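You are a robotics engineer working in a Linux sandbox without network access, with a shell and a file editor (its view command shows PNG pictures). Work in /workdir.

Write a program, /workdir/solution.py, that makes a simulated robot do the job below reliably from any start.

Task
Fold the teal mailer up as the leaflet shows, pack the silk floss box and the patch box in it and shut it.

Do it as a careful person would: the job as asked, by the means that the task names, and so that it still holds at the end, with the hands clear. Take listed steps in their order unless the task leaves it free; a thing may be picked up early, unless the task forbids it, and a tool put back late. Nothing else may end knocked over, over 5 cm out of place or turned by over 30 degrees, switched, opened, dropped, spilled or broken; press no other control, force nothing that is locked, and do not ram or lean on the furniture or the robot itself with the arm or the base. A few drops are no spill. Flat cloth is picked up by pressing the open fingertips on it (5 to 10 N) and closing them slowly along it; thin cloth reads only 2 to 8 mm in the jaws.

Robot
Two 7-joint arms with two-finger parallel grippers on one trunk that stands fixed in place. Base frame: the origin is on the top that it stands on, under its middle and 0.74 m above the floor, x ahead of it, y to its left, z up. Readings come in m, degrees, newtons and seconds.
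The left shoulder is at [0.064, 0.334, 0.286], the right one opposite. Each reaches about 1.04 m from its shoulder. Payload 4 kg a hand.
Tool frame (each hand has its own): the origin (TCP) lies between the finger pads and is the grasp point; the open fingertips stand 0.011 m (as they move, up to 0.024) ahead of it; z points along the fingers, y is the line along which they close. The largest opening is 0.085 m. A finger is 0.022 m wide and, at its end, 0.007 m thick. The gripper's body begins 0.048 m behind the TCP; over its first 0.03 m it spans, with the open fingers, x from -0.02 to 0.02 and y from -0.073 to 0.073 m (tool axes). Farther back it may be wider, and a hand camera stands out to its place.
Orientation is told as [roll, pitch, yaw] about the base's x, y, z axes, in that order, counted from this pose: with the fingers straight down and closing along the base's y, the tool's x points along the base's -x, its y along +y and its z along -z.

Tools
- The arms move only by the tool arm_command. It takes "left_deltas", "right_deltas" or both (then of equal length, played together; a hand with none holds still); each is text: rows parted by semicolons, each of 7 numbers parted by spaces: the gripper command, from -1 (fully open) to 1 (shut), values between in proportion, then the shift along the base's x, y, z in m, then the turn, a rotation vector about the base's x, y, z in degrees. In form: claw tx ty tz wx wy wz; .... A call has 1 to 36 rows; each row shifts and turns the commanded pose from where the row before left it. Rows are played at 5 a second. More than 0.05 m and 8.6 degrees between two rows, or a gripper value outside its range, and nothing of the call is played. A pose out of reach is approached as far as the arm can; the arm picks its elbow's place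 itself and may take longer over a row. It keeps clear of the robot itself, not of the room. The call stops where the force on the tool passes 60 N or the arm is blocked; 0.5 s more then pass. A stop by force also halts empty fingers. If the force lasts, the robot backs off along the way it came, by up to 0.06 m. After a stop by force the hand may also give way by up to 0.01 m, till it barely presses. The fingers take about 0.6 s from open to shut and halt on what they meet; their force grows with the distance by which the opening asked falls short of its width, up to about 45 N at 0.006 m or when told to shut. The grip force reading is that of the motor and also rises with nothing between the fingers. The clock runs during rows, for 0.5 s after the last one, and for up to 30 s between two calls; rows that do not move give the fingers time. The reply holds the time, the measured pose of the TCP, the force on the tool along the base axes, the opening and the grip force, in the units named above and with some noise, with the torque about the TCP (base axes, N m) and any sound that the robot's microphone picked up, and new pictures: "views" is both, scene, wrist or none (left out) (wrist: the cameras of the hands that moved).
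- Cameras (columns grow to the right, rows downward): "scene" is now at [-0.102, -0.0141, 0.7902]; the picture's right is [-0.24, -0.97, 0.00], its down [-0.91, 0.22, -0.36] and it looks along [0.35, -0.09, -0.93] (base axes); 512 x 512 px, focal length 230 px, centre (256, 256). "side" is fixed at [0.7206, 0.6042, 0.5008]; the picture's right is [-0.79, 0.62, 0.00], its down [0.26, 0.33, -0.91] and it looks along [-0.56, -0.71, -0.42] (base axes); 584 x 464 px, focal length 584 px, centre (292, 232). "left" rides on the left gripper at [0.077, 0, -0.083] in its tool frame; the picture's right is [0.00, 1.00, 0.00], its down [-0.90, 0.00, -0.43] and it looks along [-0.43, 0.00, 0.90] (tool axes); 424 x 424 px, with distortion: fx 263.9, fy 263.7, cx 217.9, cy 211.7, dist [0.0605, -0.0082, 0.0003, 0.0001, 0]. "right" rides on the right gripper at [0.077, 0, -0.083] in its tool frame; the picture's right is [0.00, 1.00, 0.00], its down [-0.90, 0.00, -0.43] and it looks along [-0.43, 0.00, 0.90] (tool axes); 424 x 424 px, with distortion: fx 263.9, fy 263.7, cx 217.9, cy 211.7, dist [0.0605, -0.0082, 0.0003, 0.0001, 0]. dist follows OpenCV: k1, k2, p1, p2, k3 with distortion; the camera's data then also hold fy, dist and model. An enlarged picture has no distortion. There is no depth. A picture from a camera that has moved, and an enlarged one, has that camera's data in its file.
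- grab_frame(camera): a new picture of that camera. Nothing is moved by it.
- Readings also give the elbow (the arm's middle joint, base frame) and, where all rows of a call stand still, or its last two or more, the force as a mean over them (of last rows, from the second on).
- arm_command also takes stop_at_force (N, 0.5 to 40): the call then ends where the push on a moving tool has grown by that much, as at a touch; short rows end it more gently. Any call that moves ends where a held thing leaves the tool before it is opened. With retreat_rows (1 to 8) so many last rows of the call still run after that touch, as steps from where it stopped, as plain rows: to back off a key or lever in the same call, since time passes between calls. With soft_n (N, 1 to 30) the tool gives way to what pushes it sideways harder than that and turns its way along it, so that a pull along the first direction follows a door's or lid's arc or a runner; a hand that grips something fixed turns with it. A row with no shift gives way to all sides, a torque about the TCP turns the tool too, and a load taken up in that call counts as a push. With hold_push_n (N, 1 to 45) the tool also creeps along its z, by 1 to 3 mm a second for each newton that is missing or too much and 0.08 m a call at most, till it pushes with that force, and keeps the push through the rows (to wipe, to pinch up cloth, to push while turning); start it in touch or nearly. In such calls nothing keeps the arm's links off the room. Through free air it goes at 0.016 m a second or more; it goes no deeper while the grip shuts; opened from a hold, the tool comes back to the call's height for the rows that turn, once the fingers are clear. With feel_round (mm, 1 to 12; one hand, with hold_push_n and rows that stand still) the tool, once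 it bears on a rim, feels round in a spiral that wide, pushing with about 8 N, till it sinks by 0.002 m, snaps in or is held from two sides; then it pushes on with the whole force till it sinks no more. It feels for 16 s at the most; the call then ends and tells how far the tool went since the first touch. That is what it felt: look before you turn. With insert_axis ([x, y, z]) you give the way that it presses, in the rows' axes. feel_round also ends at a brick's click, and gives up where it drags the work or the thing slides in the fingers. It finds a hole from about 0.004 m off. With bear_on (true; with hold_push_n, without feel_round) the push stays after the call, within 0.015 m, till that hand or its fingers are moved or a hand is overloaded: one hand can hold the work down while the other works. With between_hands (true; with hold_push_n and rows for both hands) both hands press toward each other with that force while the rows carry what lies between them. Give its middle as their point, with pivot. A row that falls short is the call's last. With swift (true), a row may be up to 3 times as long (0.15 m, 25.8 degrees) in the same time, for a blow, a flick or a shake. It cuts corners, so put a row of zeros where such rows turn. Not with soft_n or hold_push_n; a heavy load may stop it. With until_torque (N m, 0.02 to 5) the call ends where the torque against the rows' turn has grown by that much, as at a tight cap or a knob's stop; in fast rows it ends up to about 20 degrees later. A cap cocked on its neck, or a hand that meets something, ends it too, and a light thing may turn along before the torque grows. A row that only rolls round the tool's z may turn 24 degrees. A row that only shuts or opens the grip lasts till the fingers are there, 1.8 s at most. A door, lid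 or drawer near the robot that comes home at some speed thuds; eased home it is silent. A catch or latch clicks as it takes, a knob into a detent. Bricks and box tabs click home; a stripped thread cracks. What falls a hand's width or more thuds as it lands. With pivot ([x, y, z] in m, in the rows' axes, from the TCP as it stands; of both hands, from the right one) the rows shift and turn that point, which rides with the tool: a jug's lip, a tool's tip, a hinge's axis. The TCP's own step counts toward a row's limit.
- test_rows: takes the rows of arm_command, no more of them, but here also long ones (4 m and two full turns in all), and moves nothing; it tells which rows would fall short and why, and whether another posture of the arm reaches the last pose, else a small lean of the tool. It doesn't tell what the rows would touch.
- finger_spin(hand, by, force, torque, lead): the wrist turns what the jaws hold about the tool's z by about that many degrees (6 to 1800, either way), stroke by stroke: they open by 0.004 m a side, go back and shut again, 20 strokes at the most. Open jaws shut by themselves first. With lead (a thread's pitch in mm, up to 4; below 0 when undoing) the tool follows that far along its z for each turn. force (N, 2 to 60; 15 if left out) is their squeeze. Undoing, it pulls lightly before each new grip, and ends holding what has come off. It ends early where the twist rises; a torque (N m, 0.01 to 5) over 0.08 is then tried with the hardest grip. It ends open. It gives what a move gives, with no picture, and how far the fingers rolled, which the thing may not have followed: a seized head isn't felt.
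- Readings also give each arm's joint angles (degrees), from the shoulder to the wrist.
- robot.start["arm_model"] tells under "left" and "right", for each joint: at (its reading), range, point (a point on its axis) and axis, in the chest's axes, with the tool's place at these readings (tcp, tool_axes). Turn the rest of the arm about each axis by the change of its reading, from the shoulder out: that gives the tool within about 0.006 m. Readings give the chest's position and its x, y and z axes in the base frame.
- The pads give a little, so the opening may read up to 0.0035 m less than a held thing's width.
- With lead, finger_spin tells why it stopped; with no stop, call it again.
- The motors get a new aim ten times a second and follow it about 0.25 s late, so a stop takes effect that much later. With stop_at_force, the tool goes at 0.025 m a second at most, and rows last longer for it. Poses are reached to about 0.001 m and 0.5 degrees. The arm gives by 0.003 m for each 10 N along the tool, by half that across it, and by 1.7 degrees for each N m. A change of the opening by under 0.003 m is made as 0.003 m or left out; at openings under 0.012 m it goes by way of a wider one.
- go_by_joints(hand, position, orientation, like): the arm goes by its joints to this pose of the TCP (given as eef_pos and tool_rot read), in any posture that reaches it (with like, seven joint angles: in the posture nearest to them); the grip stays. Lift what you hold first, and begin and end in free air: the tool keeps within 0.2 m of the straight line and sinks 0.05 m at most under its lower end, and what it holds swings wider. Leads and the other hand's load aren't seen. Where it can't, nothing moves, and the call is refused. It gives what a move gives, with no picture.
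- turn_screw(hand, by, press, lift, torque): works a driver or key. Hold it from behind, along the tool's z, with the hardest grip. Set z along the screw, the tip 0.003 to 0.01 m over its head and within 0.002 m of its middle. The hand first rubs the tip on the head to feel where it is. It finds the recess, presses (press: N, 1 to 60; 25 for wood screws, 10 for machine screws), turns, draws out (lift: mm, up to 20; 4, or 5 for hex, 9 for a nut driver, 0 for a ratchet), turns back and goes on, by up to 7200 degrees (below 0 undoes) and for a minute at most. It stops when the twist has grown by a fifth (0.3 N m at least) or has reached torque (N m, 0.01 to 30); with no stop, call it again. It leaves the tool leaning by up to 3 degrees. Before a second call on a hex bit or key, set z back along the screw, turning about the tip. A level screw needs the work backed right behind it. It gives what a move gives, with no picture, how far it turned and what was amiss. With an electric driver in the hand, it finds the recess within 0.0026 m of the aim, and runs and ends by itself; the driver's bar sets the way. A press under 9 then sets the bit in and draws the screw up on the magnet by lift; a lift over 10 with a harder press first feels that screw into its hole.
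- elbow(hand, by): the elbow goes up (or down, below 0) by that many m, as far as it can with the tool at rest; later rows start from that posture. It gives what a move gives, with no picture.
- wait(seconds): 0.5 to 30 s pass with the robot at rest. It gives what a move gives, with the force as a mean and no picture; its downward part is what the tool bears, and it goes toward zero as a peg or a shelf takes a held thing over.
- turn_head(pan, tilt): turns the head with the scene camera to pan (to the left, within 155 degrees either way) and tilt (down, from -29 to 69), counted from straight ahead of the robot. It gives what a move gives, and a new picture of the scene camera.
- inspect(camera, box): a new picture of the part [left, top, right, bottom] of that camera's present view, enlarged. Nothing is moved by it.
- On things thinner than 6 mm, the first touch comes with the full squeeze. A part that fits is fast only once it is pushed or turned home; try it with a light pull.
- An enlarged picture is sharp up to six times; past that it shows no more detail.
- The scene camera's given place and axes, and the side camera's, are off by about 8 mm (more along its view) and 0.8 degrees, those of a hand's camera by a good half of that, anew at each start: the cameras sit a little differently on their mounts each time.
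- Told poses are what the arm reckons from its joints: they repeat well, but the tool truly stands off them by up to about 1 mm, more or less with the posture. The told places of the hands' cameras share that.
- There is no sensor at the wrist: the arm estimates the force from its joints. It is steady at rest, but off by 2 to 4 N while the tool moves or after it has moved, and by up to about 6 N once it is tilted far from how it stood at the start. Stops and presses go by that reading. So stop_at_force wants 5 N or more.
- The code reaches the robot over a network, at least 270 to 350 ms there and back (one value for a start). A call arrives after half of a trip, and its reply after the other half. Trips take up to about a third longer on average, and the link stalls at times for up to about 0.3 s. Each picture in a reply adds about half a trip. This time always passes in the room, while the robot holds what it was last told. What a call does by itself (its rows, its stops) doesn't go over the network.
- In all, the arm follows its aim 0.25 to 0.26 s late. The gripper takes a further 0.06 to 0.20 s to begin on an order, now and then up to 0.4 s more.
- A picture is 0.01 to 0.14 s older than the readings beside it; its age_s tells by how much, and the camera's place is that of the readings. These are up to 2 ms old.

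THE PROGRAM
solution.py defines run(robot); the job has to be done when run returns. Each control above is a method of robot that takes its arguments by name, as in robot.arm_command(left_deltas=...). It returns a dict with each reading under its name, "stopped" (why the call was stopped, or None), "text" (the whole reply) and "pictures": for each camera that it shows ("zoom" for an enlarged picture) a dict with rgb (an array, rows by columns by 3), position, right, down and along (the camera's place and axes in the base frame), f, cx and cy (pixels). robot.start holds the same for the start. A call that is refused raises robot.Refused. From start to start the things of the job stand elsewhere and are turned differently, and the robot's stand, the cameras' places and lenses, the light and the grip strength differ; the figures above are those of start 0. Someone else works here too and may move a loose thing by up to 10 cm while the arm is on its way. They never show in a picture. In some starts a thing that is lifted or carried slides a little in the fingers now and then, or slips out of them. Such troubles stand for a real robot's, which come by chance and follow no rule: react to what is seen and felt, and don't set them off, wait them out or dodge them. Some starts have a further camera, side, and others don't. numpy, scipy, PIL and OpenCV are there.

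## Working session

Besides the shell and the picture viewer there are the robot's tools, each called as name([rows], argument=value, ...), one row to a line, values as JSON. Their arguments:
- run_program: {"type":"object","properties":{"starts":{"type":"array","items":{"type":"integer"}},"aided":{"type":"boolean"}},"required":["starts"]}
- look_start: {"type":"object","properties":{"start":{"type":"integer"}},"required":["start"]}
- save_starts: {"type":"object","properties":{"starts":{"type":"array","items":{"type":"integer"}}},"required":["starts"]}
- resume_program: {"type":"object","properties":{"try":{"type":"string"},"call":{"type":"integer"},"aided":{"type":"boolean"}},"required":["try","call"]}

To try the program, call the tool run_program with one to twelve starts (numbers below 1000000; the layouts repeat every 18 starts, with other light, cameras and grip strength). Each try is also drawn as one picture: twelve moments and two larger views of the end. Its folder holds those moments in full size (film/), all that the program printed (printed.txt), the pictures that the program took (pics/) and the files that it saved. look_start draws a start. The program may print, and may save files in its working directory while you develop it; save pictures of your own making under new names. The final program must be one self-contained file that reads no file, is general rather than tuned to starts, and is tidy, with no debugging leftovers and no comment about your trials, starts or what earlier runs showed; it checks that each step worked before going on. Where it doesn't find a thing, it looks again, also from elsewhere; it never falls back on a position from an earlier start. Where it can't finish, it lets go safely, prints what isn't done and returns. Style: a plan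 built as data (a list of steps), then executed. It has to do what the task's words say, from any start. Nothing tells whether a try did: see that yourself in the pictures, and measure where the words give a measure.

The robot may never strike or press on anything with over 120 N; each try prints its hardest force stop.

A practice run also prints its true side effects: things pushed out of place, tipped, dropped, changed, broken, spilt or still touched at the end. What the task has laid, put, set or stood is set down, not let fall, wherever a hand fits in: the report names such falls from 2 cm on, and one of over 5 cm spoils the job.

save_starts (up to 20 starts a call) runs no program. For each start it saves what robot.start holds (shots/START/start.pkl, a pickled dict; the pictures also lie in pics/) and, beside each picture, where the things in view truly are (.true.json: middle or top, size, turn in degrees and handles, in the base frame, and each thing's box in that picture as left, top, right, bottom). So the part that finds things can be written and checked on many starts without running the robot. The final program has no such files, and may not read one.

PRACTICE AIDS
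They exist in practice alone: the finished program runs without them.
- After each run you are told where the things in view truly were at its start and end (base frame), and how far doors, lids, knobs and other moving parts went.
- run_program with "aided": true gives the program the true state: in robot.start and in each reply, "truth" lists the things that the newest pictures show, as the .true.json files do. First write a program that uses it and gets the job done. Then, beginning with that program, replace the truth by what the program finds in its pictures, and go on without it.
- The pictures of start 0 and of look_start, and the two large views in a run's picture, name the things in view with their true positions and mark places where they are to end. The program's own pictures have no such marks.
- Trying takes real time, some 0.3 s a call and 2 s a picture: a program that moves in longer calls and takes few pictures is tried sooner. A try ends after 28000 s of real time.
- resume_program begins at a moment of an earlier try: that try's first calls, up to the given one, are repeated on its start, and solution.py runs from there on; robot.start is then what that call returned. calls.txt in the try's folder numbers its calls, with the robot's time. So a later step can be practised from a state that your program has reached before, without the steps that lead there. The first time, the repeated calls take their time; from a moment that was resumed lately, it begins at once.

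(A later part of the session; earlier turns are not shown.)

resume_program(try="runs/088_start22", call=546, aided=true)

```text
start 22: the program crashed; ended at 1423 s after 39 calls; force stops 0; side effects: gift floss was dropped, not set down; picture: runs/090_start22/film.png
truly, at the start (base frame, m): teal mailer middle [0.166, -0.089, 0.002], turned 97.0 degrees; silk floss box middle [0.177, -0.412, 0.008], turned -105.0 degrees; teal mailer inside top [0.162, -0.09, 0.003], turned 97.0 degrees; patch box middle [0.168, 0.343, 0.008], turned -126.0 degrees; teal mailer front wall middle [0.241, -0.08, 0.002], turned to 0.0 degrees (shut 90.0, open 0.0); teal mailer right front ear middle [0.227, 0.02, 0.002], turned to -0.0 degrees (shut 90.0, open 0.0); teal mailer left front ear middle [0.253, -0.179, 0.002], turned to -0.0 degrees (shut 90.0, open 0.0); teal mailer right outer wall middle [0.152, 0.022, 0.002], turned to -0.0 degrees (shut 90.0, open 0.0); teal mailer right wall top middle [0.148, 0.054, 0.002], turned to -0.0 degrees (shut 90.0, open 0.0); teal mailer right inner wall middle [0.144, 0.084, 0.002], turned to -0.0 degrees (shut 90.0, open 0.0); teal mailer left outer wall middle [0.18, -0.2, 0.002], turned to -0.0 degrees (shut 90.0, open 0.0); teal mailer left wall top middle [0.184, -0.232, 0.002], turned to -0.0 degrees (shut 90.0, open 0.0); teal mailer back wall middle [0.091, -0.099, 0.002], turned to -0.0 degrees (shut 90.0, open 0.0); teal mailer right back ear middle [0.08, 0.001, 0.002], turned to 0.0 degrees (shut 90.0, open 0.0); teal mailer left inner wall middle [0.188, -0.263, 0.002], turned to -0.0 degrees (shut 90.0, open 0.0); teal mailer left back ear middle [0.105, -0.198, 0.002], turned to 0.0 degrees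 (shut 90.0, open 0.0)
truly, at the end (base frame, m): teal mailer middle [0.196, 0.058, 0.002], turned 61.0 degrees; silk floss box middle [0.19, 0.07, 0.011], turned -119.0 degrees; teal mailer inside top [0.193, 0.06, 0.003], turned 61.0 degrees; patch box middle [0.18, 0.478, 0.008], turned -127.0 degrees; teal mailer right lid wing middle [0.179, 0.146, 0.107], turned to 101.0 degrees (shut 90.0, open 0.0); teal mailer tuck flap middle [0.116, 0.103, 0.155], turned to 58.4 degrees (shut 90.0, open 0.0); teal mailer right wall top middle [0.235, 0.128, 0.058], turned to 94.7 degrees (shut 90.0, open 0.0); teal mailer lid middle [0.131, 0.094, 0.095], turned to -37.1 degrees (shut 90.0, open 0.0); teal mailer right outer wall middle [0.237, 0.131, 0.03], turned to 89.5 degrees (shut 90.0, open 0.0); teal mailer right inner wall middle [0.233, 0.125, 0.03], turned to 84.5 degrees (shut 90.0, open 0.0); teal mailer left lid wing middle [0.113, 0.027, 0.107], turned to 101.0 degrees (shut 90.0, open 0.0); teal mailer back wall middle [0.155, 0.081, 0.03], turned to 90.6 degrees (shut 90.0, open 0.0); teal mailer front wall middle [0.238, 0.035, 0.03], turned to 89.9 degrees (shut 90.0, open 0.0); teal mailer left wall top middle [0.157, -0.012, 0.058], turned to 94.7 degrees (shut 90.0, open 0.0); teal mailer left front ear middle [0.181, -0.025, 0.029], turned to 89.4 degrees (shut 90.0, open 0.0); teal mailer left outer wall middle [0.156, -0.015, 0.03], turned to 89.5 degrees (shut 90.0, open 0.0)
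truly, parts that move: teal mailer front wall turns from 90 (shut) to 0 (open) degrees: 0 at the start, 0 to 89.9 on the way, 89.9 at the end; teal mailer right front ear turns from 90 (shut) to 0 (open) degrees: -0 at the start, -0 to -0 on the way, -0 at the end; teal mailer left front ear turns from 90 (shut) to 0 (open) degrees: -0 at the start, -0 to 89.4 on the way, 89.4 at the end; teal mailer right outer wall turns from 90 (shut) to 0 (open) degrees: -0 at the start, -0 to 89.5 on the way, 89.5 at the end; teal mailer right wall top turns from 90 (shut) to 0 (open) degrees: -0 at the start, -0 to 94.7 on the way, 94.7 at the end; teal mailer right inner wall turns from 90 (shut) to 0 (open) degrees: -0 at the start, -0 to 84.5 on the way, 84.5 at the end; teal mailer left outer wall turns from 90 (shut) to 0 (open) degrees: -0 at the start, -0 to 89.5 on the way, 89.5 at the end; teal mailer left wall top turns from 90 (shut) to 0 (open) degrees: -0 at the start, -0 to 94.7 on the way, 94.7 at the end
Traceback (most recent call last):
  File "solution.py", line 2400, in run
    def run(robot): drop_test(robot,((0.0,-0.03,0.19),),((0.02,-0.035,0.17),15*UP))
                    ~~~~~~~~~^^^^^^^^^^^^^^^^^^^^^^^^^^^^^^^^^^^^^^^^^^^^^^^^^^^^^^
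  File "solution.py", line 2394, in drop_test
    if off: drop(job,name,*off)
            ~~~~^^^^^^^^^^^^^^^
  File "solution.py", line 2386, in drop
    try: job.look()
         ~~~~~~~~^^
  File "solution.py", line 2140, in look
    raise Failure("the mailer is not to be seen standing on the table")
<run_path>.Failure: the mailer is not to be seen standing on the table
```

```bash
cd /workdir && cat > dl.sh <<'E'
d=$(ls -d runs/* | tail -1); grep "DROP\|AFTER\|END\|slid\|trouble\|fits\|   !\|LOST" $d/log.txt | sed 's/np.float64//g;s/array//g; s/slid: .*|/slid:/' | tr -s ' ' | cut -c1-${1:-210}; grep -A12 Traceback $d/printed.txt | tail -6
E
sh dl.sh
```

```text
 fits patch box []
LOST 5
LOST 7
LOST 9
LOST 11
DROP silk floss box true [ 8. 11. 11.] 0 tilt 180 seen [-420. -213. 8.] 15 tilt 0 False
                    ~~~~~~~~~^^^^^^^^^^^^^^^^^^^^^^^^^^^^^^^^^^^^^^^^^^^^^^^^^^^^^^
  File "solution.py", line 2394, in drop_test
    if off: drop(job,name,*off)
            ~~~~^^^^^^^^^^^^^^^
  File "solution.py", line 2386, in drop
    try: job.look()
```

```bash
cd /workdir && ls && wc -l src/*.py && cat mk.sh dl.sh sm.sh && cat src/a_head.py src/b_model.py
```

```text
dev
dl.sh
last.sh
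lg.sh
log.txt
mk.sh
mkx.sh
old
pics
runs
shots
show.py
sm.sh
solution.py
src
start0
v
    96 src/a_head.py
   152 src/b_model.py
   400 src/c_arms.py
    63 src/d_eyes.py
    94 src/d_fit.py
   158 src/d_sight.py
   118 src/d_things.py
   131 src/e_push.py
   168 src/e_skill.py
    77 src/e_wall.py
    95 src/f_carry.py
    74 src/g_front.py
    88 src/h_side.py
    65 src/i_lid.py
   212 src/j_pack.py
    47 src/k_shut.py
   136 src/l_job.py
   100 src/m_plan.py
  2274 total
(cat src/*.py dev/spy.py; echo; echo "$1") > solution.py
d=$(ls -d runs/* | tail -1); grep "DROP\|AFTER\|END\|slid\|trouble\|fits\|   !\|LOST" $d/log.txt | sed 's/np.float64//g;s/array//g; s/slid: .*|/slid:/' | tr -s ' ' | cut -c1-${1:-210}; grep -A12 Traceback $d/printed.txt | tail -6
# summary of logs: sh sm.sh RUNPREFIX
for d in $(ls -d runs/$1*); do echo "--- $d: $(grep -c '^==' $d/log.txt) tries; repeats: $(grep '^==' $d/log.txt | sed 's/ [0-9]*$//;s/== //' | uniq -c | awk '$1>1' | tr -s ' ' | tr '\n' ';')"; grep -n 'trouble\|stopped\|TIGHT\|LOST\|PLACE\|MOVED\|borne\|fits\|   !' $d/log.txt | cut -c1-${2:-170} | head -${3:-14}; done
"""Fold the teal mailer as its leaflet shows, pack the two boxes in it and shut it.

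Lengths are in metres and angles in degrees.  The mailer's own frame has its origin on the
table under the middle of its floor, x along its length and y from the front wall to the lid.
"""
import itertools
import re
from collections import namedtuple
from contextlib import contextmanager
from functools import cached_property, partial

import cv2
import numpy as np
from scipy.optimize import least_squares
from scipy.spatial.distance import cdist
from scipy.spatial.transform import Rotation

# ---------------------------------------------------------------- geometry

X, Y, UP = np.eye(3)
LEVEL = np.zeros(3)


class Failure(Exception):
    """A step could not be carried out."""


class NoRoom(Failure):
    """The hands cannot do a step where the mailer stands."""


def sin(angle):
    return np.sin(np.radians(angle))


def cos(angle):
    return np.cos(np.radians(angle))


def wrap(angle):
    return (angle + 180) % 360 - 180


def norm(v):
    return np.linalg.norm(v, axis=-1)


def unit(v):
    return np.asarray(v, float) / max(norm(v), 1e-12)


def cross(a, b):
    return np.array([a[1] * b[2] - a[2] * b[1], a[2] * b[0] - a[0] * b[2],
                     a[0] * b[1] - a[1] * b[0]])


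def flat(v):
    return np.asarray(v, float) * [1, 1, 0]


def heading(azimuth):
    return np.array([cos(azimuth), sin(azimuth), 0.0])


def azimuth_of(v):
    return np.degrees(np.arctan2(v[1], v[0]))


def turn(vector):
    """The matrix of a rotation vector."""
    return cv2.Rodrigues(np.radians(np.asarray(vector, float)))[0]


def turn_between(start, end):
    return Rotation.from_matrix(end @ start.T).as_rotvec(degrees=True)


def rod(start, end, radius):
    """Obstacles are rows of spheres (x, y, z, radius); these fill a rod with round ends."""
    count = int(norm(np.subtract(end, start)) / max(0.6 * radius, 0.008)) + 2
    return np.c_[np.linspace(start, end, count), np.full(count, radius)]


def joined(*obstacles):
    return np.vstack([np.zeros((0, 4)), *obstacles])


def placed_spheres(spheres, R, t):
    return np.c_[spheres[:, :3] @ R.T + t, spheres[:, 3]]


def clearance(some, others):
    gaps = cdist(some[:, :3], others[:, :3]) - some[:, 3:] - others[:, 3]
    return gaps.min(initial=1.0)


# ---------------------------------------------------------------- the mailer

CARD = 0.003                    # thickness
HALF_LENGTH, HALF_WIDTH = 0.0833, 0.0475        # of the floor, from crease to crease
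WALL = 0.0568                   # height of a wall
EAR_X, EAR = 0.080, 0.0427      # where an ear's crease is, and its length
TOP, INNER = 0.0068, 0.0538     # the strip on top of a side wall, and the inner wall
LID, TUCK = 0.0912, 0.050
WING_X, WING = 0.0723, 0.047
LID_Y = HALF_WIDTH + WALL       # where the lid begins in the flat blank
TUCK_END = LID_Y + LID + TUCK
INNER_X = HALF_LENGTH + WALL + TOP
RIM_X, RIM_Z = HALF_LENGTH - TOP / 2, WALL + CARD       # the top of a finished side wall
SLOT_X, SLOT_SIZE = 0.0772, (0.0046, 0.022)     # the slots in the floor for the inner walls' tabs
SIDES = (1, -1)

Panel = namedtuple("Panel", "parent crease outward outline")


def both_halves(half):
    return half + [(-x, y) for x, y in reversed(half)]


def cut_blank():
    """The panels as they lie in the flat blank, each after the one that it hangs on."""
    a, b = HALF_LENGTH, HALF_WIDTH
    top_x, inner_x, end_x = a + WALL, a + WALL + TOP, a + WALL + TOP + INNER
    tuck_y, end_y = LID_Y + LID, LID_Y + LID + TUCK
    ear = [(EAR_X, 0.0505), (0.119, 0.0505), (0.1227, 0.054), (0.1227, 0.0862),
           (0.098, 0.1005), (EAR_X, 0.1018)]
    wing = [(WING_X, 0.107), (0.0775, 0.1072), (0.088, 0.1115), (0.100, 0.121),
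            (0.1105, 0.1325), (0.1193, 0.1455), (0.1193, 0.1715), (WING_X, 0.188)]
    panels = {
        "floor": (None, (0, 0), Y, both_halves([(a, -b), (a, b)])),
        "front": ("floor", (0, -b), -Y, both_halves(
            [(EAR_X, -b), (EAR_X, -0.1035), (0.0103, -0.1035), (0.0085, -0.0975),
             (0.004, -0.094)])),
        "back": ("floor", (0, b), Y, both_halves([(EAR_X, b), (EAR_X, LID_Y)])),
        "lid": ("back", (0, LID_Y), Y, both_halves([(WING_X, LID_Y), (WING_X, tuck_y)])),
        "tuck": ("lid", (0, tuck_y), Y, both_halves(
            [(0.067, tuck_y), (0.067, 0.2255), (0.0655, 0.2332), (0.0611, 0.2396),
             (0.0547, 0.244), (0.047, end_y)]))}
    for s in SIDES:
        for name, parent, x, outline in (
                ("front ear", "front", EAR_X, [(x, -y) for x, y in ear]),
                ("back ear", "back", EAR_X, ear),
                ("wing", "lid", WING_X, wing),
                ("outer", "floor", a,
                 [(a, -0.0487), (top_x, -0.0487), (top_x, 0.0487), (a, 0.0487)]),
                ("top", ("outer", s), top_x,
                 [(top_x, -0.0445), (inner_x, -0.0445), (inner_x, 0.0445), (top_x, 0.0445)]),
                ("inner", ("top", s), inner_x,
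                 [(inner_x, -0.044), (end_x, -0.0417), (end_x, 0.0417), (inner_x, 0.044)])):
            panels[name, s] = (parent, (s * x, 0), s * X, [(s * u, v) for u, v in outline])
    return {name: Panel(parent, np.r_[crease, CARD / 2], outward,
                        np.array([(u, v, CARD / 2) for u, v in outline]))
            for name, (parent, crease, outward, outline) in panels.items()}


def fill(outline):
    """Small spheres along an outline and over the area inside it."""
    rim = joined(*(rod(a, b, 0.002) for a, b in zip(outline, np.roll(outline, -1, 0))))
    contour = np.float32(outline[:, :2] * 1000)
    grid = itertools.product(*(np.arange(v.min() + 0.007, v.max(), 0.012) for v in outline.T[:2]))
    return joined(rim, *([x, y, CARD / 2, 0.002] for x, y in grid
                         if cv2.pointPolygonTest(contour, (x * 1000, y * 1000), True) > 3))


PANELS = cut_blank()
PANEL_SPHERES = {name: fill(panel.outline) for name, panel in PANELS.items()}


class Mailer:
    """Where the mailer stands and how far each of its creases is folded."""

    def __init__(self, middle, yaw, folds=None):
        self.middle, self.yaw = flat(middle), wrap(yaw)
        self.folds = {**dict.fromkeys(PANELS, 0.0), **(folds or {})}
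        self.axes = turn(yaw * UP)
        self.x, self.y = self.axes.T[:2]

    def at(self, x, y, z=0.0):
        return self.middle + self.axes @ [x, y, z]

    def folded(self, folds):
        return Mailer(self.middle, self.yaw, {**self.folds, **folds})

    def moved(self, middle, yaw):
        return Mailer(middle, yaw, self.folds)

    @cached_property
    def placings(self):
        """Per panel, the turn and shift that take it from the flat blank to the base frame."""
        placed = {None: (self.axes, self.middle)}
        for name, panel in PANELS.items():
            R, t = placed[panel.parent]
            fold = turn(cross(panel.outward, UP) * self.folds[name])
            placed[name] = (R @ fold, t + R @ (panel.crease - fold @ panel.crease))
        return placed

    def on(self, name, x, y, lift=0.0):
        """Where a point of the flat blank is now; lift is toward the panel's inner face."""
        R, t = self.placings[name]
        return R @ [x, y, CARD / 2 + lift] + t

    def outlines(self):
        placed = self.placings
        return {name: panel.outline @ placed[name][0].T + placed[name][1]
                for name, panel in PANELS.items()}

    def spheres(self, names=PANELS):
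        """The raised parts of these panels, as obstacles."""
        placed = self.placings
        cloud = joined(*(placed_spheres(PANEL_SPHERES[name], *placed[name]) for name in names))
        return cloud[cloud[:, 2] > 0.007]

    def is_at(self, place, distance):
        return norm(self.middle - place.middle) + 0.0015 * abs(wrap(self.yaw - place.yaw)) < distance

    def local(self, points):
        return (points - self.middle) @ self.axes

    def surrounds(self, point, margin=0.0):
        """Whether a point is so far inside the walls, seen from above."""
        return all(abs(self.local(point)[:2]) < np.array([HALF_LENGTH, HALF_WIDTH]) - margin)


BOX_SIZES = {"silk floss box": (0.105, 0.050, 0.016), "patch box": (0.085, 0.052, 0.016)}
Box = namedtuple("Box", "middle axes size")


def box_corners(box):
    half = np.array(box.size) / 2
    return (list(itertools.product(SIDES, repeat=3)) * half) @ box.axes.T + box.middle


def lies_flat(box, support):
    return abs(box_corners(box)[:, 2].max() - support - box.size[2]) < 0.008


def spin_to(box, direction):
    """The least turn that lays a box along a direction."""
    return wrap(2 * (azimuth_of(direction) - azimuth_of(box.axes[:, 0]))) / 2


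def box_spheres(box):
    half = np.array(box.size) / 2 - 0.006
    grid = np.array([(x, y, 0) for x in np.linspace(-half[0], half[0], 8)
                     for y in np.linspace(-half[1], half[1], 4)])
    return np.c_[grid @ box.axes.T + box.middle, np.full(len(grid), 0.009)]
```

```bash
cd /workdir && cat src/c_arms.py src/d_eyes.py
```

```text
# ---------------------------------------------------------------- arms and hands

HANDS = ("left", "right")
CAMERAS = ("scene", *HANDS)
OTHER = {"left": "right", "right": "left"}
WIDEST = 0.085
PAD_WIDTH, PAD_THICKNESS = 0.022, 0.0047
UPPER_ARM, FOREARM, HAND_LENGTH = 0.4208, 0.3143, 0.3095
POINTING_DOWN = np.diag([-1.0, 1.0, -1.0])

# The post that carries the scene camera: its foot, its bracket and its pole.
POST = joined(rod((0, 0, 0), (0, 0, 0.03), 0.05), rod((-0.06, 0, 0.1), (0.045, 0, 0.1), 0.025),
              rod((-0.02, 0, 0.1), (-0.11, 0, 0.85), 0.028))
# The cameras look down, so the arms keep out of the upper space farther ahead.
UNSEEN = rod((0.62, -1, 0.56), (0.62, 1, 0.56), 0.12)
# Spheres (tool x, y, z, radius) round the gripper's body, its cameras and the wrist.
HAND_BODY = np.array(
    [(0, 0, -0.085, 0.039), (0, 0, -0.125, 0.044), (0, 0, -0.17, 0.047), (0, 0, -0.215, 0.047),
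     (0, 0, -0.26, 0.047), (0, 0, -0.31, 0.06), (0.08, 0, -0.09, 0.024),
     (0.055, 0, -0.115, 0.018), (0.058, 0.028, -0.16, 0.022), (0.058, -0.028, -0.16, 0.022),
     (-0.043, 0, -0.105, 0.021), (0, 0.047, -0.068, 0.018), (0, -0.047, -0.068, 0.018),
     (0, 0.04, -0.09, 0.022), (0, -0.04, -0.09, 0.022), (0, 0.033, -0.047, 0.016),
     (0, -0.033, -0.047, 0.016)])

CAMERA_IN_TOOL = np.array([0.077, 0, -0.083])

Pose = namedtuple("Pose", "p R gap")


def tip_reach(gap):
    """How far the fingertips stand ahead of the TCP at this opening."""
    return np.sqrt(0.0575 ** 2 - (gap / 2 - 0.0055) ** 2) - 0.033


def attitude(camera, lean=LEVEL):
    """Tool axes: camera toward one level direction, wrist leaning by another (in degrees)."""
    x = unit(flat(camera))
    return turn(cross(UP, lean)) @ np.c_[x, cross(-UP, x), -UP]


def tip_at(point, R, gap=0.0, x=0.0, y=0.0):
    """The pose that puts the place (x, y) of the plane of the fingertips on a point."""
    return Pose(point - R @ [x, y, tip_reach(gap)], R, gap)


def tip_of(pose, x=0.0, y=0.0):
    return pose.p + pose.R @ [x, y, tip_reach(pose.gap)]


def tip_corners(R, gap=0.0):
    """The outer corners of the fingertips, from the point between them."""
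    return np.array([R @ [i * PAD_WIDTH / 2, j * (gap / 2 + PAD_THICKNESS), 0]
                     for i in SIDES for j in SIDES])


def shifted(pose, by):
    return pose._replace(p=pose.p + by)


def backed_off(pose, by):
    return shifted(pose, -by * pose.R[:, 2])


def standing(point, R, gap=0.0):
    """The pose in which the lowest corner of the fingertips is at a point's height."""
    return tip_at(point - tip_corners(R, gap)[:, 2].min() * UP, R, gap)


def poking(point, R):
    """The pose in which the lowest edge or corner of the shut fingertips is on a point."""
    corners = tip_corners(R)
    weights = np.exp(-corners[:, 2] / 0.001)
    return standing(point - flat(weights @ corners) / weights.sum(), R)


def looking(eye, target, above=UP):
    """The pose in which the hand camera, at `eye`, sees a target clear of the fingers."""
    sight = unit(target - eye)
    across = unit(cross(sight, above))
    pointing = turn(12 * across) @ sight
    R = np.c_[cross(across, pointing), across, pointing]
    return Pose(eye - R @ CAMERA_IN_TOOL, R, 0.0)


def above_table(pose):
    lowest = tip_of(pose)[2] + tip_corners(pose.R, pose.gap)[:, 2].min()
    return shifted(pose, max(0, 0.001 - lowest) * UP)


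def hand_spheres(pose):
    reach = tip_reach(pose.gap)
    fingers = [(0, s * (pose.gap / 2 + out), reach - back, radius) for s in SIDES
               for out, back, radius in ((0.002, 0.011, 0.011), (0.006, 0.03, 0.013),
                                         (0.015, 0.052, 0.018))]
    return placed_spheres(np.vstack([fingers, HAND_BODY]), pose.R, pose.p)


Posture = namedtuple("Posture", "elbow wrist bend cock slack zero_roll")


class Arm:
    """One arm, reckoned with its elbow up, and the pose that its hand was last sent to."""

    def __init__(self, start, side):
        model = start["arm_model"][side]
        points = np.array(model["point"]) @ np.array(start["chest axes"]) + start["chest position"]
        self.shoulder = np.r_[points[0, :2], points[1, 2]]
        self.sign = 1 if side == "left" else -1
        self.base = rod(flat(self.shoulder), self.shoulder, 0.052)
        self.parked = Pose(np.array([0.27, self.sign * 0.54, 0.31]), attitude(X), 0.0)
        self.watching = looking(np.array([0.34, self.sign * 0.27, 0.35]), np.array([0.17, 0, 0.05]),
                                X + self.sign * Y)
        self.pose = None
        self.pressing = None
        self.cargo = joined()

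    def take(self, spheres, pose):
        """From now on these spheres ride with the hand as they stand to it in this pose."""
        self.cargo = np.c_[(spheres[:, :3] - pose.p) @ pose.R, spheres[:, 3]]

    def posture(self, p, pointing):
        """Elbow and wrist for a hand, with the degrees left to the joints' ends."""
        wrist = p - HAND_LENGTH * pointing
        span = np.clip(norm(wrist - self.shoulder), 0.12, UPPER_ARM + FOREARM - 1e-3)
        along = unit(wrist - self.shoulder)
        ahead = (UPPER_ARM ** 2 - FOREARM ** 2 + span ** 2) / (2 * span)
        elbow = (self.shoulder + ahead * along
                 + np.sqrt(UPPER_ARM ** 2 - ahead ** 2) * unit(UP - along[2] * along))
        forearm = unit(wrist - elbow)
        bend, cock = np.degrees(np.arccos(np.clip(
            [unit(elbow - self.shoulder) @ forearm, forearm @ pointing], -1, 1)))
        slack = min(145 - bend, bend - 20, 117 - cock, cock - 12,
                    300 * (norm(flat(wrist - self.shoulder)) - 0.12))
        return Posture(elbow, wrist, bend, cock, slack,
                       unit(forearm - (forearm @ pointing) * pointing))

    def roll(self, pose):
        """The angle of the last joint."""
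        zero, (camera, _, pointing) = self.posture(pose.p, pose.R[:, 2]).zero_roll, pose.R.T
        return np.degrees(np.arctan2(cross(zero, camera) @ pointing, zero @ camera))

    def joints(self, pose):
        pointing = pose.R[:, 2]
        elbow, wrist, bend, cock = self.posture(pose.p, pointing)[:4]
        out, upper, forearm = unit(flat(wrist - self.shoulder)), elbow - self.shoulder, wrist - elbow
        aside = cross(UP, out)
        twist = np.arctan2(pointing @ aside, pointing @ cross(aside, unit(forearm)))
        return [-self.sign * azimuth_of(out), np.degrees(np.arctan2(upper @ out, upper[2])), 0,
                bend, self.sign * np.degrees(twist), cock, self.sign * self.roll(pose)]

    def slack(self, pose):
        return min(self.posture(pose.p, pose.R[:, 2]).slack, (170 - abs(self.roll(pose))) / 2)

    def links(self, pose, elbow=None):
        posture = self.posture(pose.p, pose.R[:, 2])
        elbow = posture.elbow if elbow is None else elbow
        return joined(rod(self.shoulder, elbow, 0.07), rod(elbow, posture.wrist, 0.055))

    def spheres(self, pose, elbow=None):
        return joined(self.base, self.links(pose, elbow), hand_spheres(pose))

    def room(self, pose, obstacles):
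        """The least distance of hand and arm from the obstacles and from the arm's own base."""
        hand = joined(hand_spheres(pose), placed_spheres(self.cargo, pose.R, pose.p))
        return min(clearance(joined(hand, self.links(pose)), obstacles), clearance(hand, self.base),
                   (hand[6:, 2] - hand[6:, 3]).min())

    def blend(self, start, end, rolls, swing=False):
        """Poses from start to end, straight or swinging round the base, rolling evenly."""
        angles = [azimuth_of(pose.p - self.shoulder) * swing for pose in (start, end)]
        (p0, z0), (p1, z1) = (np.array([pose.p - self.shoulder, pose.R[:, 2]]) @ turn(angle * UP)
                              for pose, angle in zip((start, end), angles))
        count = int(max(norm(end.p - start.p) / 0.04, abs(rolls[1] - rolls[0]) / 15,
                        abs(angles[1] - angles[0]) / 8, norm(z1 - z0) / 0.12)) + 1
        poses = []
        for k in np.arange(1, count) / count:
            swung = turn(np.interp(k, (0, 1), angles) * UP)
            p, z = self.shoulder + swung @ (p0 + k * (p1 - p0)), swung @ unit(z0 + k * (z1 - z0))
            x = turn(z * np.interp(k, (0, 1), rolls)) @ self.posture(p, z).zero_roll
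            poses.append(Pose(p, np.c_[x, cross(z, x), z], end.gap))
        return poses + [end]


class Rig:
    """Moves both hands through lists of absolute poses and keeps what the robot reports."""

    def __init__(self, robot):
        self.robot = robot
        self.reading = robot.start
        self.arms = {side: Arm(robot.start, side) for side in HANDS}
        self.furniture, self.table_outline = UNSEEN, None
        for side, arm in self.arms.items():
            arm.pose = self.measured(side)

    def note(self, reply):
        self.reading = reply
        return reply

    def wait(self, seconds):
        self.note(self.robot.wait(seconds=seconds))

    def measured(self, side):
        R = Rotation.from_euler("xyz", self.reading[side + "_tool_rot"], degrees=True).as_matrix()
        return Pose(np.array(self.reading[side + "_eef_pos"]), R @ POINTING_DOWN,
                    float(np.clip(self.reading[side + "_finger_gap"], 0, WIDEST)))

    def steps(self, side, path, step):
        """The path cut into poses that are one row apart."""
        pose, poses = self.arms[side].pose, []
        for goal in path:
            spin = turn_between(pose.R, goal.R)
            count = max(1, int(np.ceil(max(norm(goal.p - pose.p) / step, norm(spin) / 8.4) - 1e-6)))
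            poses += [Pose(pose.p + k * (goal.p - pose.p), turn(k * spin) @ pose.R, goal.gap)
                      for k in np.arange(1, count + 1) / count]
            pose = goal
        return poses

    def play(self, side, path, step=0.03, **options):
        """Follow a path, `step` metres a row; tells why the hand was stopped, if it was.

        Card that slides off the fingers ends a call too; then the rest is played."""
        arm, stops = self.arms[side], 0
        while path:
            path = self.steps(side, path, step)
            poses = [arm.pose] + path[:36]
            shifts = np.diff(np.round([pose.p - arm.pose.p for pose in poses], 4), axis=0)
            rows = [np.r_[1 - 2 * b.gap / WIDEST, shift, turn_between(a.R, b.R)]
                    for a, b, shift in zip(poses, poses[1:], shifts)]
            text = "; ".join(" ".join(f"{v:.5f}" for v in row) for row in rows)
            reply = self.note(self.robot.arm_command(
                **{side + "_deltas": text}, views="none", **options))
            stopped = reply["stopped"]
            if "out of reach" in reply["text"] and norm(self.measured(side).p - poses[-1].p) > 0.004:
                stopped = stopped or "out of reach"
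            if not stopped:
                arm.pose, path = poses[-1]._replace(p=arm.pose.p + shifts.sum(0)), path[36:]
                continue
            row = re.search(r"row (\d+)", stopped)
            done = min(int(row.group(1)), len(rows)) - 1 if row else 0
            arm.pose, stops = self.measured(side)._replace(gap=path[done].gap), stops + 1
            if "left the tool" not in stopped or len(arm.cargo) or stops > 5:
                return stopped
            if not arm.pressing:
                self.keep_pressing(OTHER[side])
            path = path[done:]
        return None

    def move(self, side, path, step=0.03):
        stopped = self.play(side, path, step)
        if stopped:
            raise Failure(f"the {side} hand was stopped: {stopped}")

    def withdraw(self, side, by, gap=None, step=0.02):
        """Back the hand off from where it is."""
        pose, self.arms[side].pressing = self.arms[side].pose, None
        self.play(side, [Pose(self.measured(side).p + by, pose.R, pose.gap if gap is None else gap)],
                  step)

    def over_table(self, point):
        """How far inside the table's edges a point is, seen from above."""
        return cv2.pointPolygonTest(self.table_outline, tuple(point[:2]), True)

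    def obstacles(self, side, *things, alone=False):
        other = self.arms[OTHER[side]]
        return joined(POST, self.furniture, other.spheres(other.parked if alone else other.pose),
                      *things)

    def fits(self, side, poses, *things, room=0.008, alone=False):
        """Whether the arm can take these poses; `alone` reckons with the other one parked."""
        arm = self.arms[side]
        if any(arm.slack(pose) < 2 for pose in poses):
            return False
        obstacles = self.obstacles(side, *things, alone=alone)
        return all(arm.room(pose, obstacles) > room for pose in poses)

    def routes(self, side, goal):
        """Ways to a pose: straight, then ever higher and wider arches."""
        arm = self.arms[side]
        start = arm.pose._replace(gap=goal.gap)
        roll = arm.roll(start)
        roll += 360 * round((arm.sign * self.reading[side + "_joint angles"][6] - roll) / 360)
        rolls = (roll, arm.roll(goal))
        yield arm.blend(start, goal, rolls)
        for height, bulge, swing in itertools.product(
                (0.12, 0.2, 0.28), (0, 0.08, 0.16), (False, True)):
            a, b = (shifted(pose, max(0, height - pose.p[2]) * UP) for pose in (start, goal))
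            turns = (roll + wrap(arm.roll(a) - roll), rolls[1] + wrap(arm.roll(b) - rolls[1]))
            over = arm.blend(a, b, turns, swing)
            over = [shifted(pose, bulge * sin(180 * (i + 1) / len(over)) * X)
                    for i, pose in enumerate(over)]
            yield (arm.blend(start, a, (roll, turns[0])) + over
                   + arm.blend(b, goal, (turns[1], rolls[1])))
        chance = np.random.default_rng(0)
        for _ in range(150):
            a, b = (Pose(pose.p - chance.uniform(0.02, 0.2) * pose.R[:, 2] + chance.normal(0, 0.04, 3),
                         turn(chance.normal(0, 12, 3)) @ pose.R, goal.gap) for pose in (start, goal))
            turns = (roll + wrap(arm.roll(a) - roll), rolls[1] + wrap(arm.roll(b) - rolls[1]))
            yield (arm.blend(start, a, (roll, turns[0])) + arm.blend(a, b, turns, chance.random() < 0.5)
                   + arm.blend(b, goal, (turns[1], rolls[1])))

    def find_route(self, side, goal, *things):
        """The roomiest way to a pose, clear of the robot, the furniture and the things, or None.

        What the hand carries stays well over the table if it can."""
        arm, obstacles = self.arms[side], self.obstacles(side, *things)

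        def margin(pose):
            room = min(arm.room(pose, obstacles), arm.slack(pose) / 450)
            if len(arm.cargo):
                inside = self.over_table(pose.p + pose.R @ arm.cargo[:, :3].mean(0))
                room = min(room, max(0.006, 0.006 + inside / 6))
            return room

        ends = [(pose.p, margin(pose) - 0.002) for pose in (arm.pose._replace(gap=goal.gap), goal)]
        best = (-0.016, None)
        for route in self.routes(side, goal):
            merit = np.inf
            for pose in route:
                wanted = min(0.02, *(had + 0.1 * norm(pose.p - p) for p, had in ends))
                merit = min(merit, margin(pose) - wanted)
                if merit <= best[0]:
                    break
            best = max(best, (merit, route), key=lambda entry: entry[0])
            if merit >= 0:
                break
        if best[0] < 0: print('TIGHT',side,round(best[0],4),arm.pose.p,goal.p) #DBG
        return best[1]

    def follow(self, side, route):
        """Move through free air, and put the elbow up again if it has swung aside.

        Where the upper arm stands upright, it can be untwisted with the hand nearly at rest."""
        arm = self.arms[side]
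        self.move(side, route, 0.03 if len(arm.cargo) else 0.048)
        pose = self.measured(side)
        joints, twist = arm.joints(pose), self.reading[side + "_joint angles"][2]
        if abs(joints[1]) < 15 and abs(twist) > 40 and pose.p[2] > 0.25 and not len(arm.cargo):
            before=self.reading[side + "_joint angles"] #DBG
            self.note(self.robot.go_by_joints(
                hand=side, position=self.reading[side + "_eef_pos"],
                orientation=self.reading[side + "_tool_rot"], like=[float(v) for v in joints]))
            print('   UNTWIST',side,np.round(before),np.round(joints),np.round(self.reading[side + "_joint angles"]),(self.measured(side).p-arm.pose.p).round(4),turn_between(arm.pose.R,self.measured(side).R).round(1)) #DBG
            arm.pose = self.measured(side)._replace(gap=arm.pose.gap)
        elif norm(arm.posture(pose.p, pose.R[:, 2]).elbow - self.reading[side + "_elbow"]) > 0.07:
            self.note(self.robot.elbow(hand=side, by=0.3))
            print('   RAISED',side,arm.posture(pose.p, pose.R[:, 2]).elbow,self.reading[side + "_elbow"]) #DBG

    def travel(self, side, goal, *things):
        route = self.find_route(side, goal, *things)
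        if not route:
            raise Failure(f"no free way for the {side} hand")
        self.follow(side, route)

    def is_near(self, side, pose, distance):
        now = self.arms[side].pose
        return norm(now.p - pose.p) + norm(turn_between(now.R, pose.R)) / 500 < distance

    def go(self, side, goal, *things):
        """Travel to a pose; the other hand is parked first if it is in the way."""
        if self.is_near(side, goal, 0.004):
            return
        route = self.fits(side, [goal], room=0.002) and self.find_route(side, goal, *things)
        if route:
            self.follow(side, route)
        else:
            self.travel(OTHER[side], self.arms[OTHER[side]].parked, *things)
            self.travel(side, goal, *things)

    def make_room(self, side, path, *things):
        """Park the other hand if this one would meet it on a path."""
        if not self.fits(side, path, room=0.02):
            self.go(OTHER[side], self.arms[OTHER[side]].parked, *things)

    def press(self, side, pose):
        """Bear down where the fingertips just touch in this pose; the arm is the spring."""
        self.move(side, [shifted(pose, 0.006 * UP)])
        self.move(side, [shifted(pose, -0.009 * UP)] * 2, 0.005)
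        self.arms[side].pressing = self.arms[side].pose

    def keep_pressing(self, side):
        """A stop takes the load off both arms, so a hand that holds the work presses anew."""
        arm = self.arms[side]
        arm.pose = self.measured(side)._replace(gap=arm.pose.gap)
        if arm.pressing:
            self.play(side, [arm.pressing], 0.005)

    def let_go(self):
        """Put down what the hands hold and draw them back from whatever they touch."""
        for side in sorted(HANDS, key=lambda side: self.arms[side].pressing is not None):
            arm, pose = self.arms[side], self.measured(side)
            gripping = pose.gap > arm.pose.gap + 0.0025
            if len(arm.cargo) and gripping:
                height = placed_spheres(arm.cargo, pose.R, pose.p)[:, 2].min() - 0.008
                self.play(side, [shifted(arm.pose, -height * UP)], 0.01, stop_at_force=8)
            arm.cargo = joined()
            if pose.p[2] < 0.26:
                self.withdraw(side, LEVEL, min(WIDEST, pose.gap + 0.012 * gripping))
                self.withdraw(side, 0.04 * UP - 0.04 * pose.R[:, 2])


# ---------------------------------------------------------------- cameras

# axes: right, down, along; robot: spheres round those of its parts that may hide something
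View = namedtuple("View", "camera rgb position axes f centre robot")


def view_of(camera, picture, robot=None):
    return View(camera, picture["rgb"], np.array(picture["position"]),
                np.array([picture["right"], picture["down"], picture["along"]]),
                picture["f"], np.array([picture["cx"], picture["cy"]]), robot)


def project(view, points):
    local = (points - view.position) @ view.axes.T
    return view.centre + view.f * local[..., :2] / np.maximum(local[..., 2:], 0.01)


def corrected(view, error):
    """A view whose camera sits off its told place by a shift and a turn in its own axes."""
    return view._replace(position=view.position + error[:3] @ view.axes,
                         axes=turn(error[3:]) @ view.axes)


class Eyes:
    """Takes undistorted pictures of parts of the room, with the cameras' errors taken out."""

    def __init__(self, rig):
        self.rig = rig
        self.errors = {camera: np.zeros(6) for camera in CAMERAS}
        self.frames = {side: view_of(side, rig.robot.grab_frame(camera=side)["pictures"][side])
                       for side in HANDS}
        self.held = {side: rig.measured(side) for side in HANDS}
        self.turn_head(0)

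    def turn_head(self, pan):
        reply = self.rig.note(self.rig.robot.turn_head(pan=pan, tilt=69))
        self.frames["scene"] = view_of("scene", reply["pictures"]["scene"])

    def frame(self, camera):
        """The camera's whole view, from where it is now."""
        frame = self.frames[camera]
        if camera in HANDS:
            then, now = self.held[camera], self.rig.measured(camera)
            spin = now.R @ then.R.T
            return frame._replace(position=now.p + spin @ (frame.position - then.p),
                                  axes=frame.axes @ spin.T)
        return frame

    def snapshot(self, camera, points=None):
        """A picture of all the camera's view, or of the part that holds these points."""
        rig, frame = self.rig, self.frame(camera)
        size = len(frame.rgb)
        pixels = np.array([[0, 0], [size, size]]) if points is None else project(frame, points)
        low, high = np.clip([pixels.min(0), pixels.max(0)], 0, size)
        span = int(np.clip(max(high - low), size / 5, size))
        corner = np.clip((low + high - span) / 2, 0, size - span).astype(int).tolist()
        reply = rig.robot.inspect(camera=camera, box=corner + [v + span for v in corner])
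        robot = joined(POST[POST[:, 2] < 0.5], *(
            arm.spheres(rig.measured(side), rig.reading[side + "_elbow"])
            for side, arm in rig.arms.items()))
        return corrected(view_of(camera, reply["pictures"]["zoom"], robot), self.errors[camera])
```

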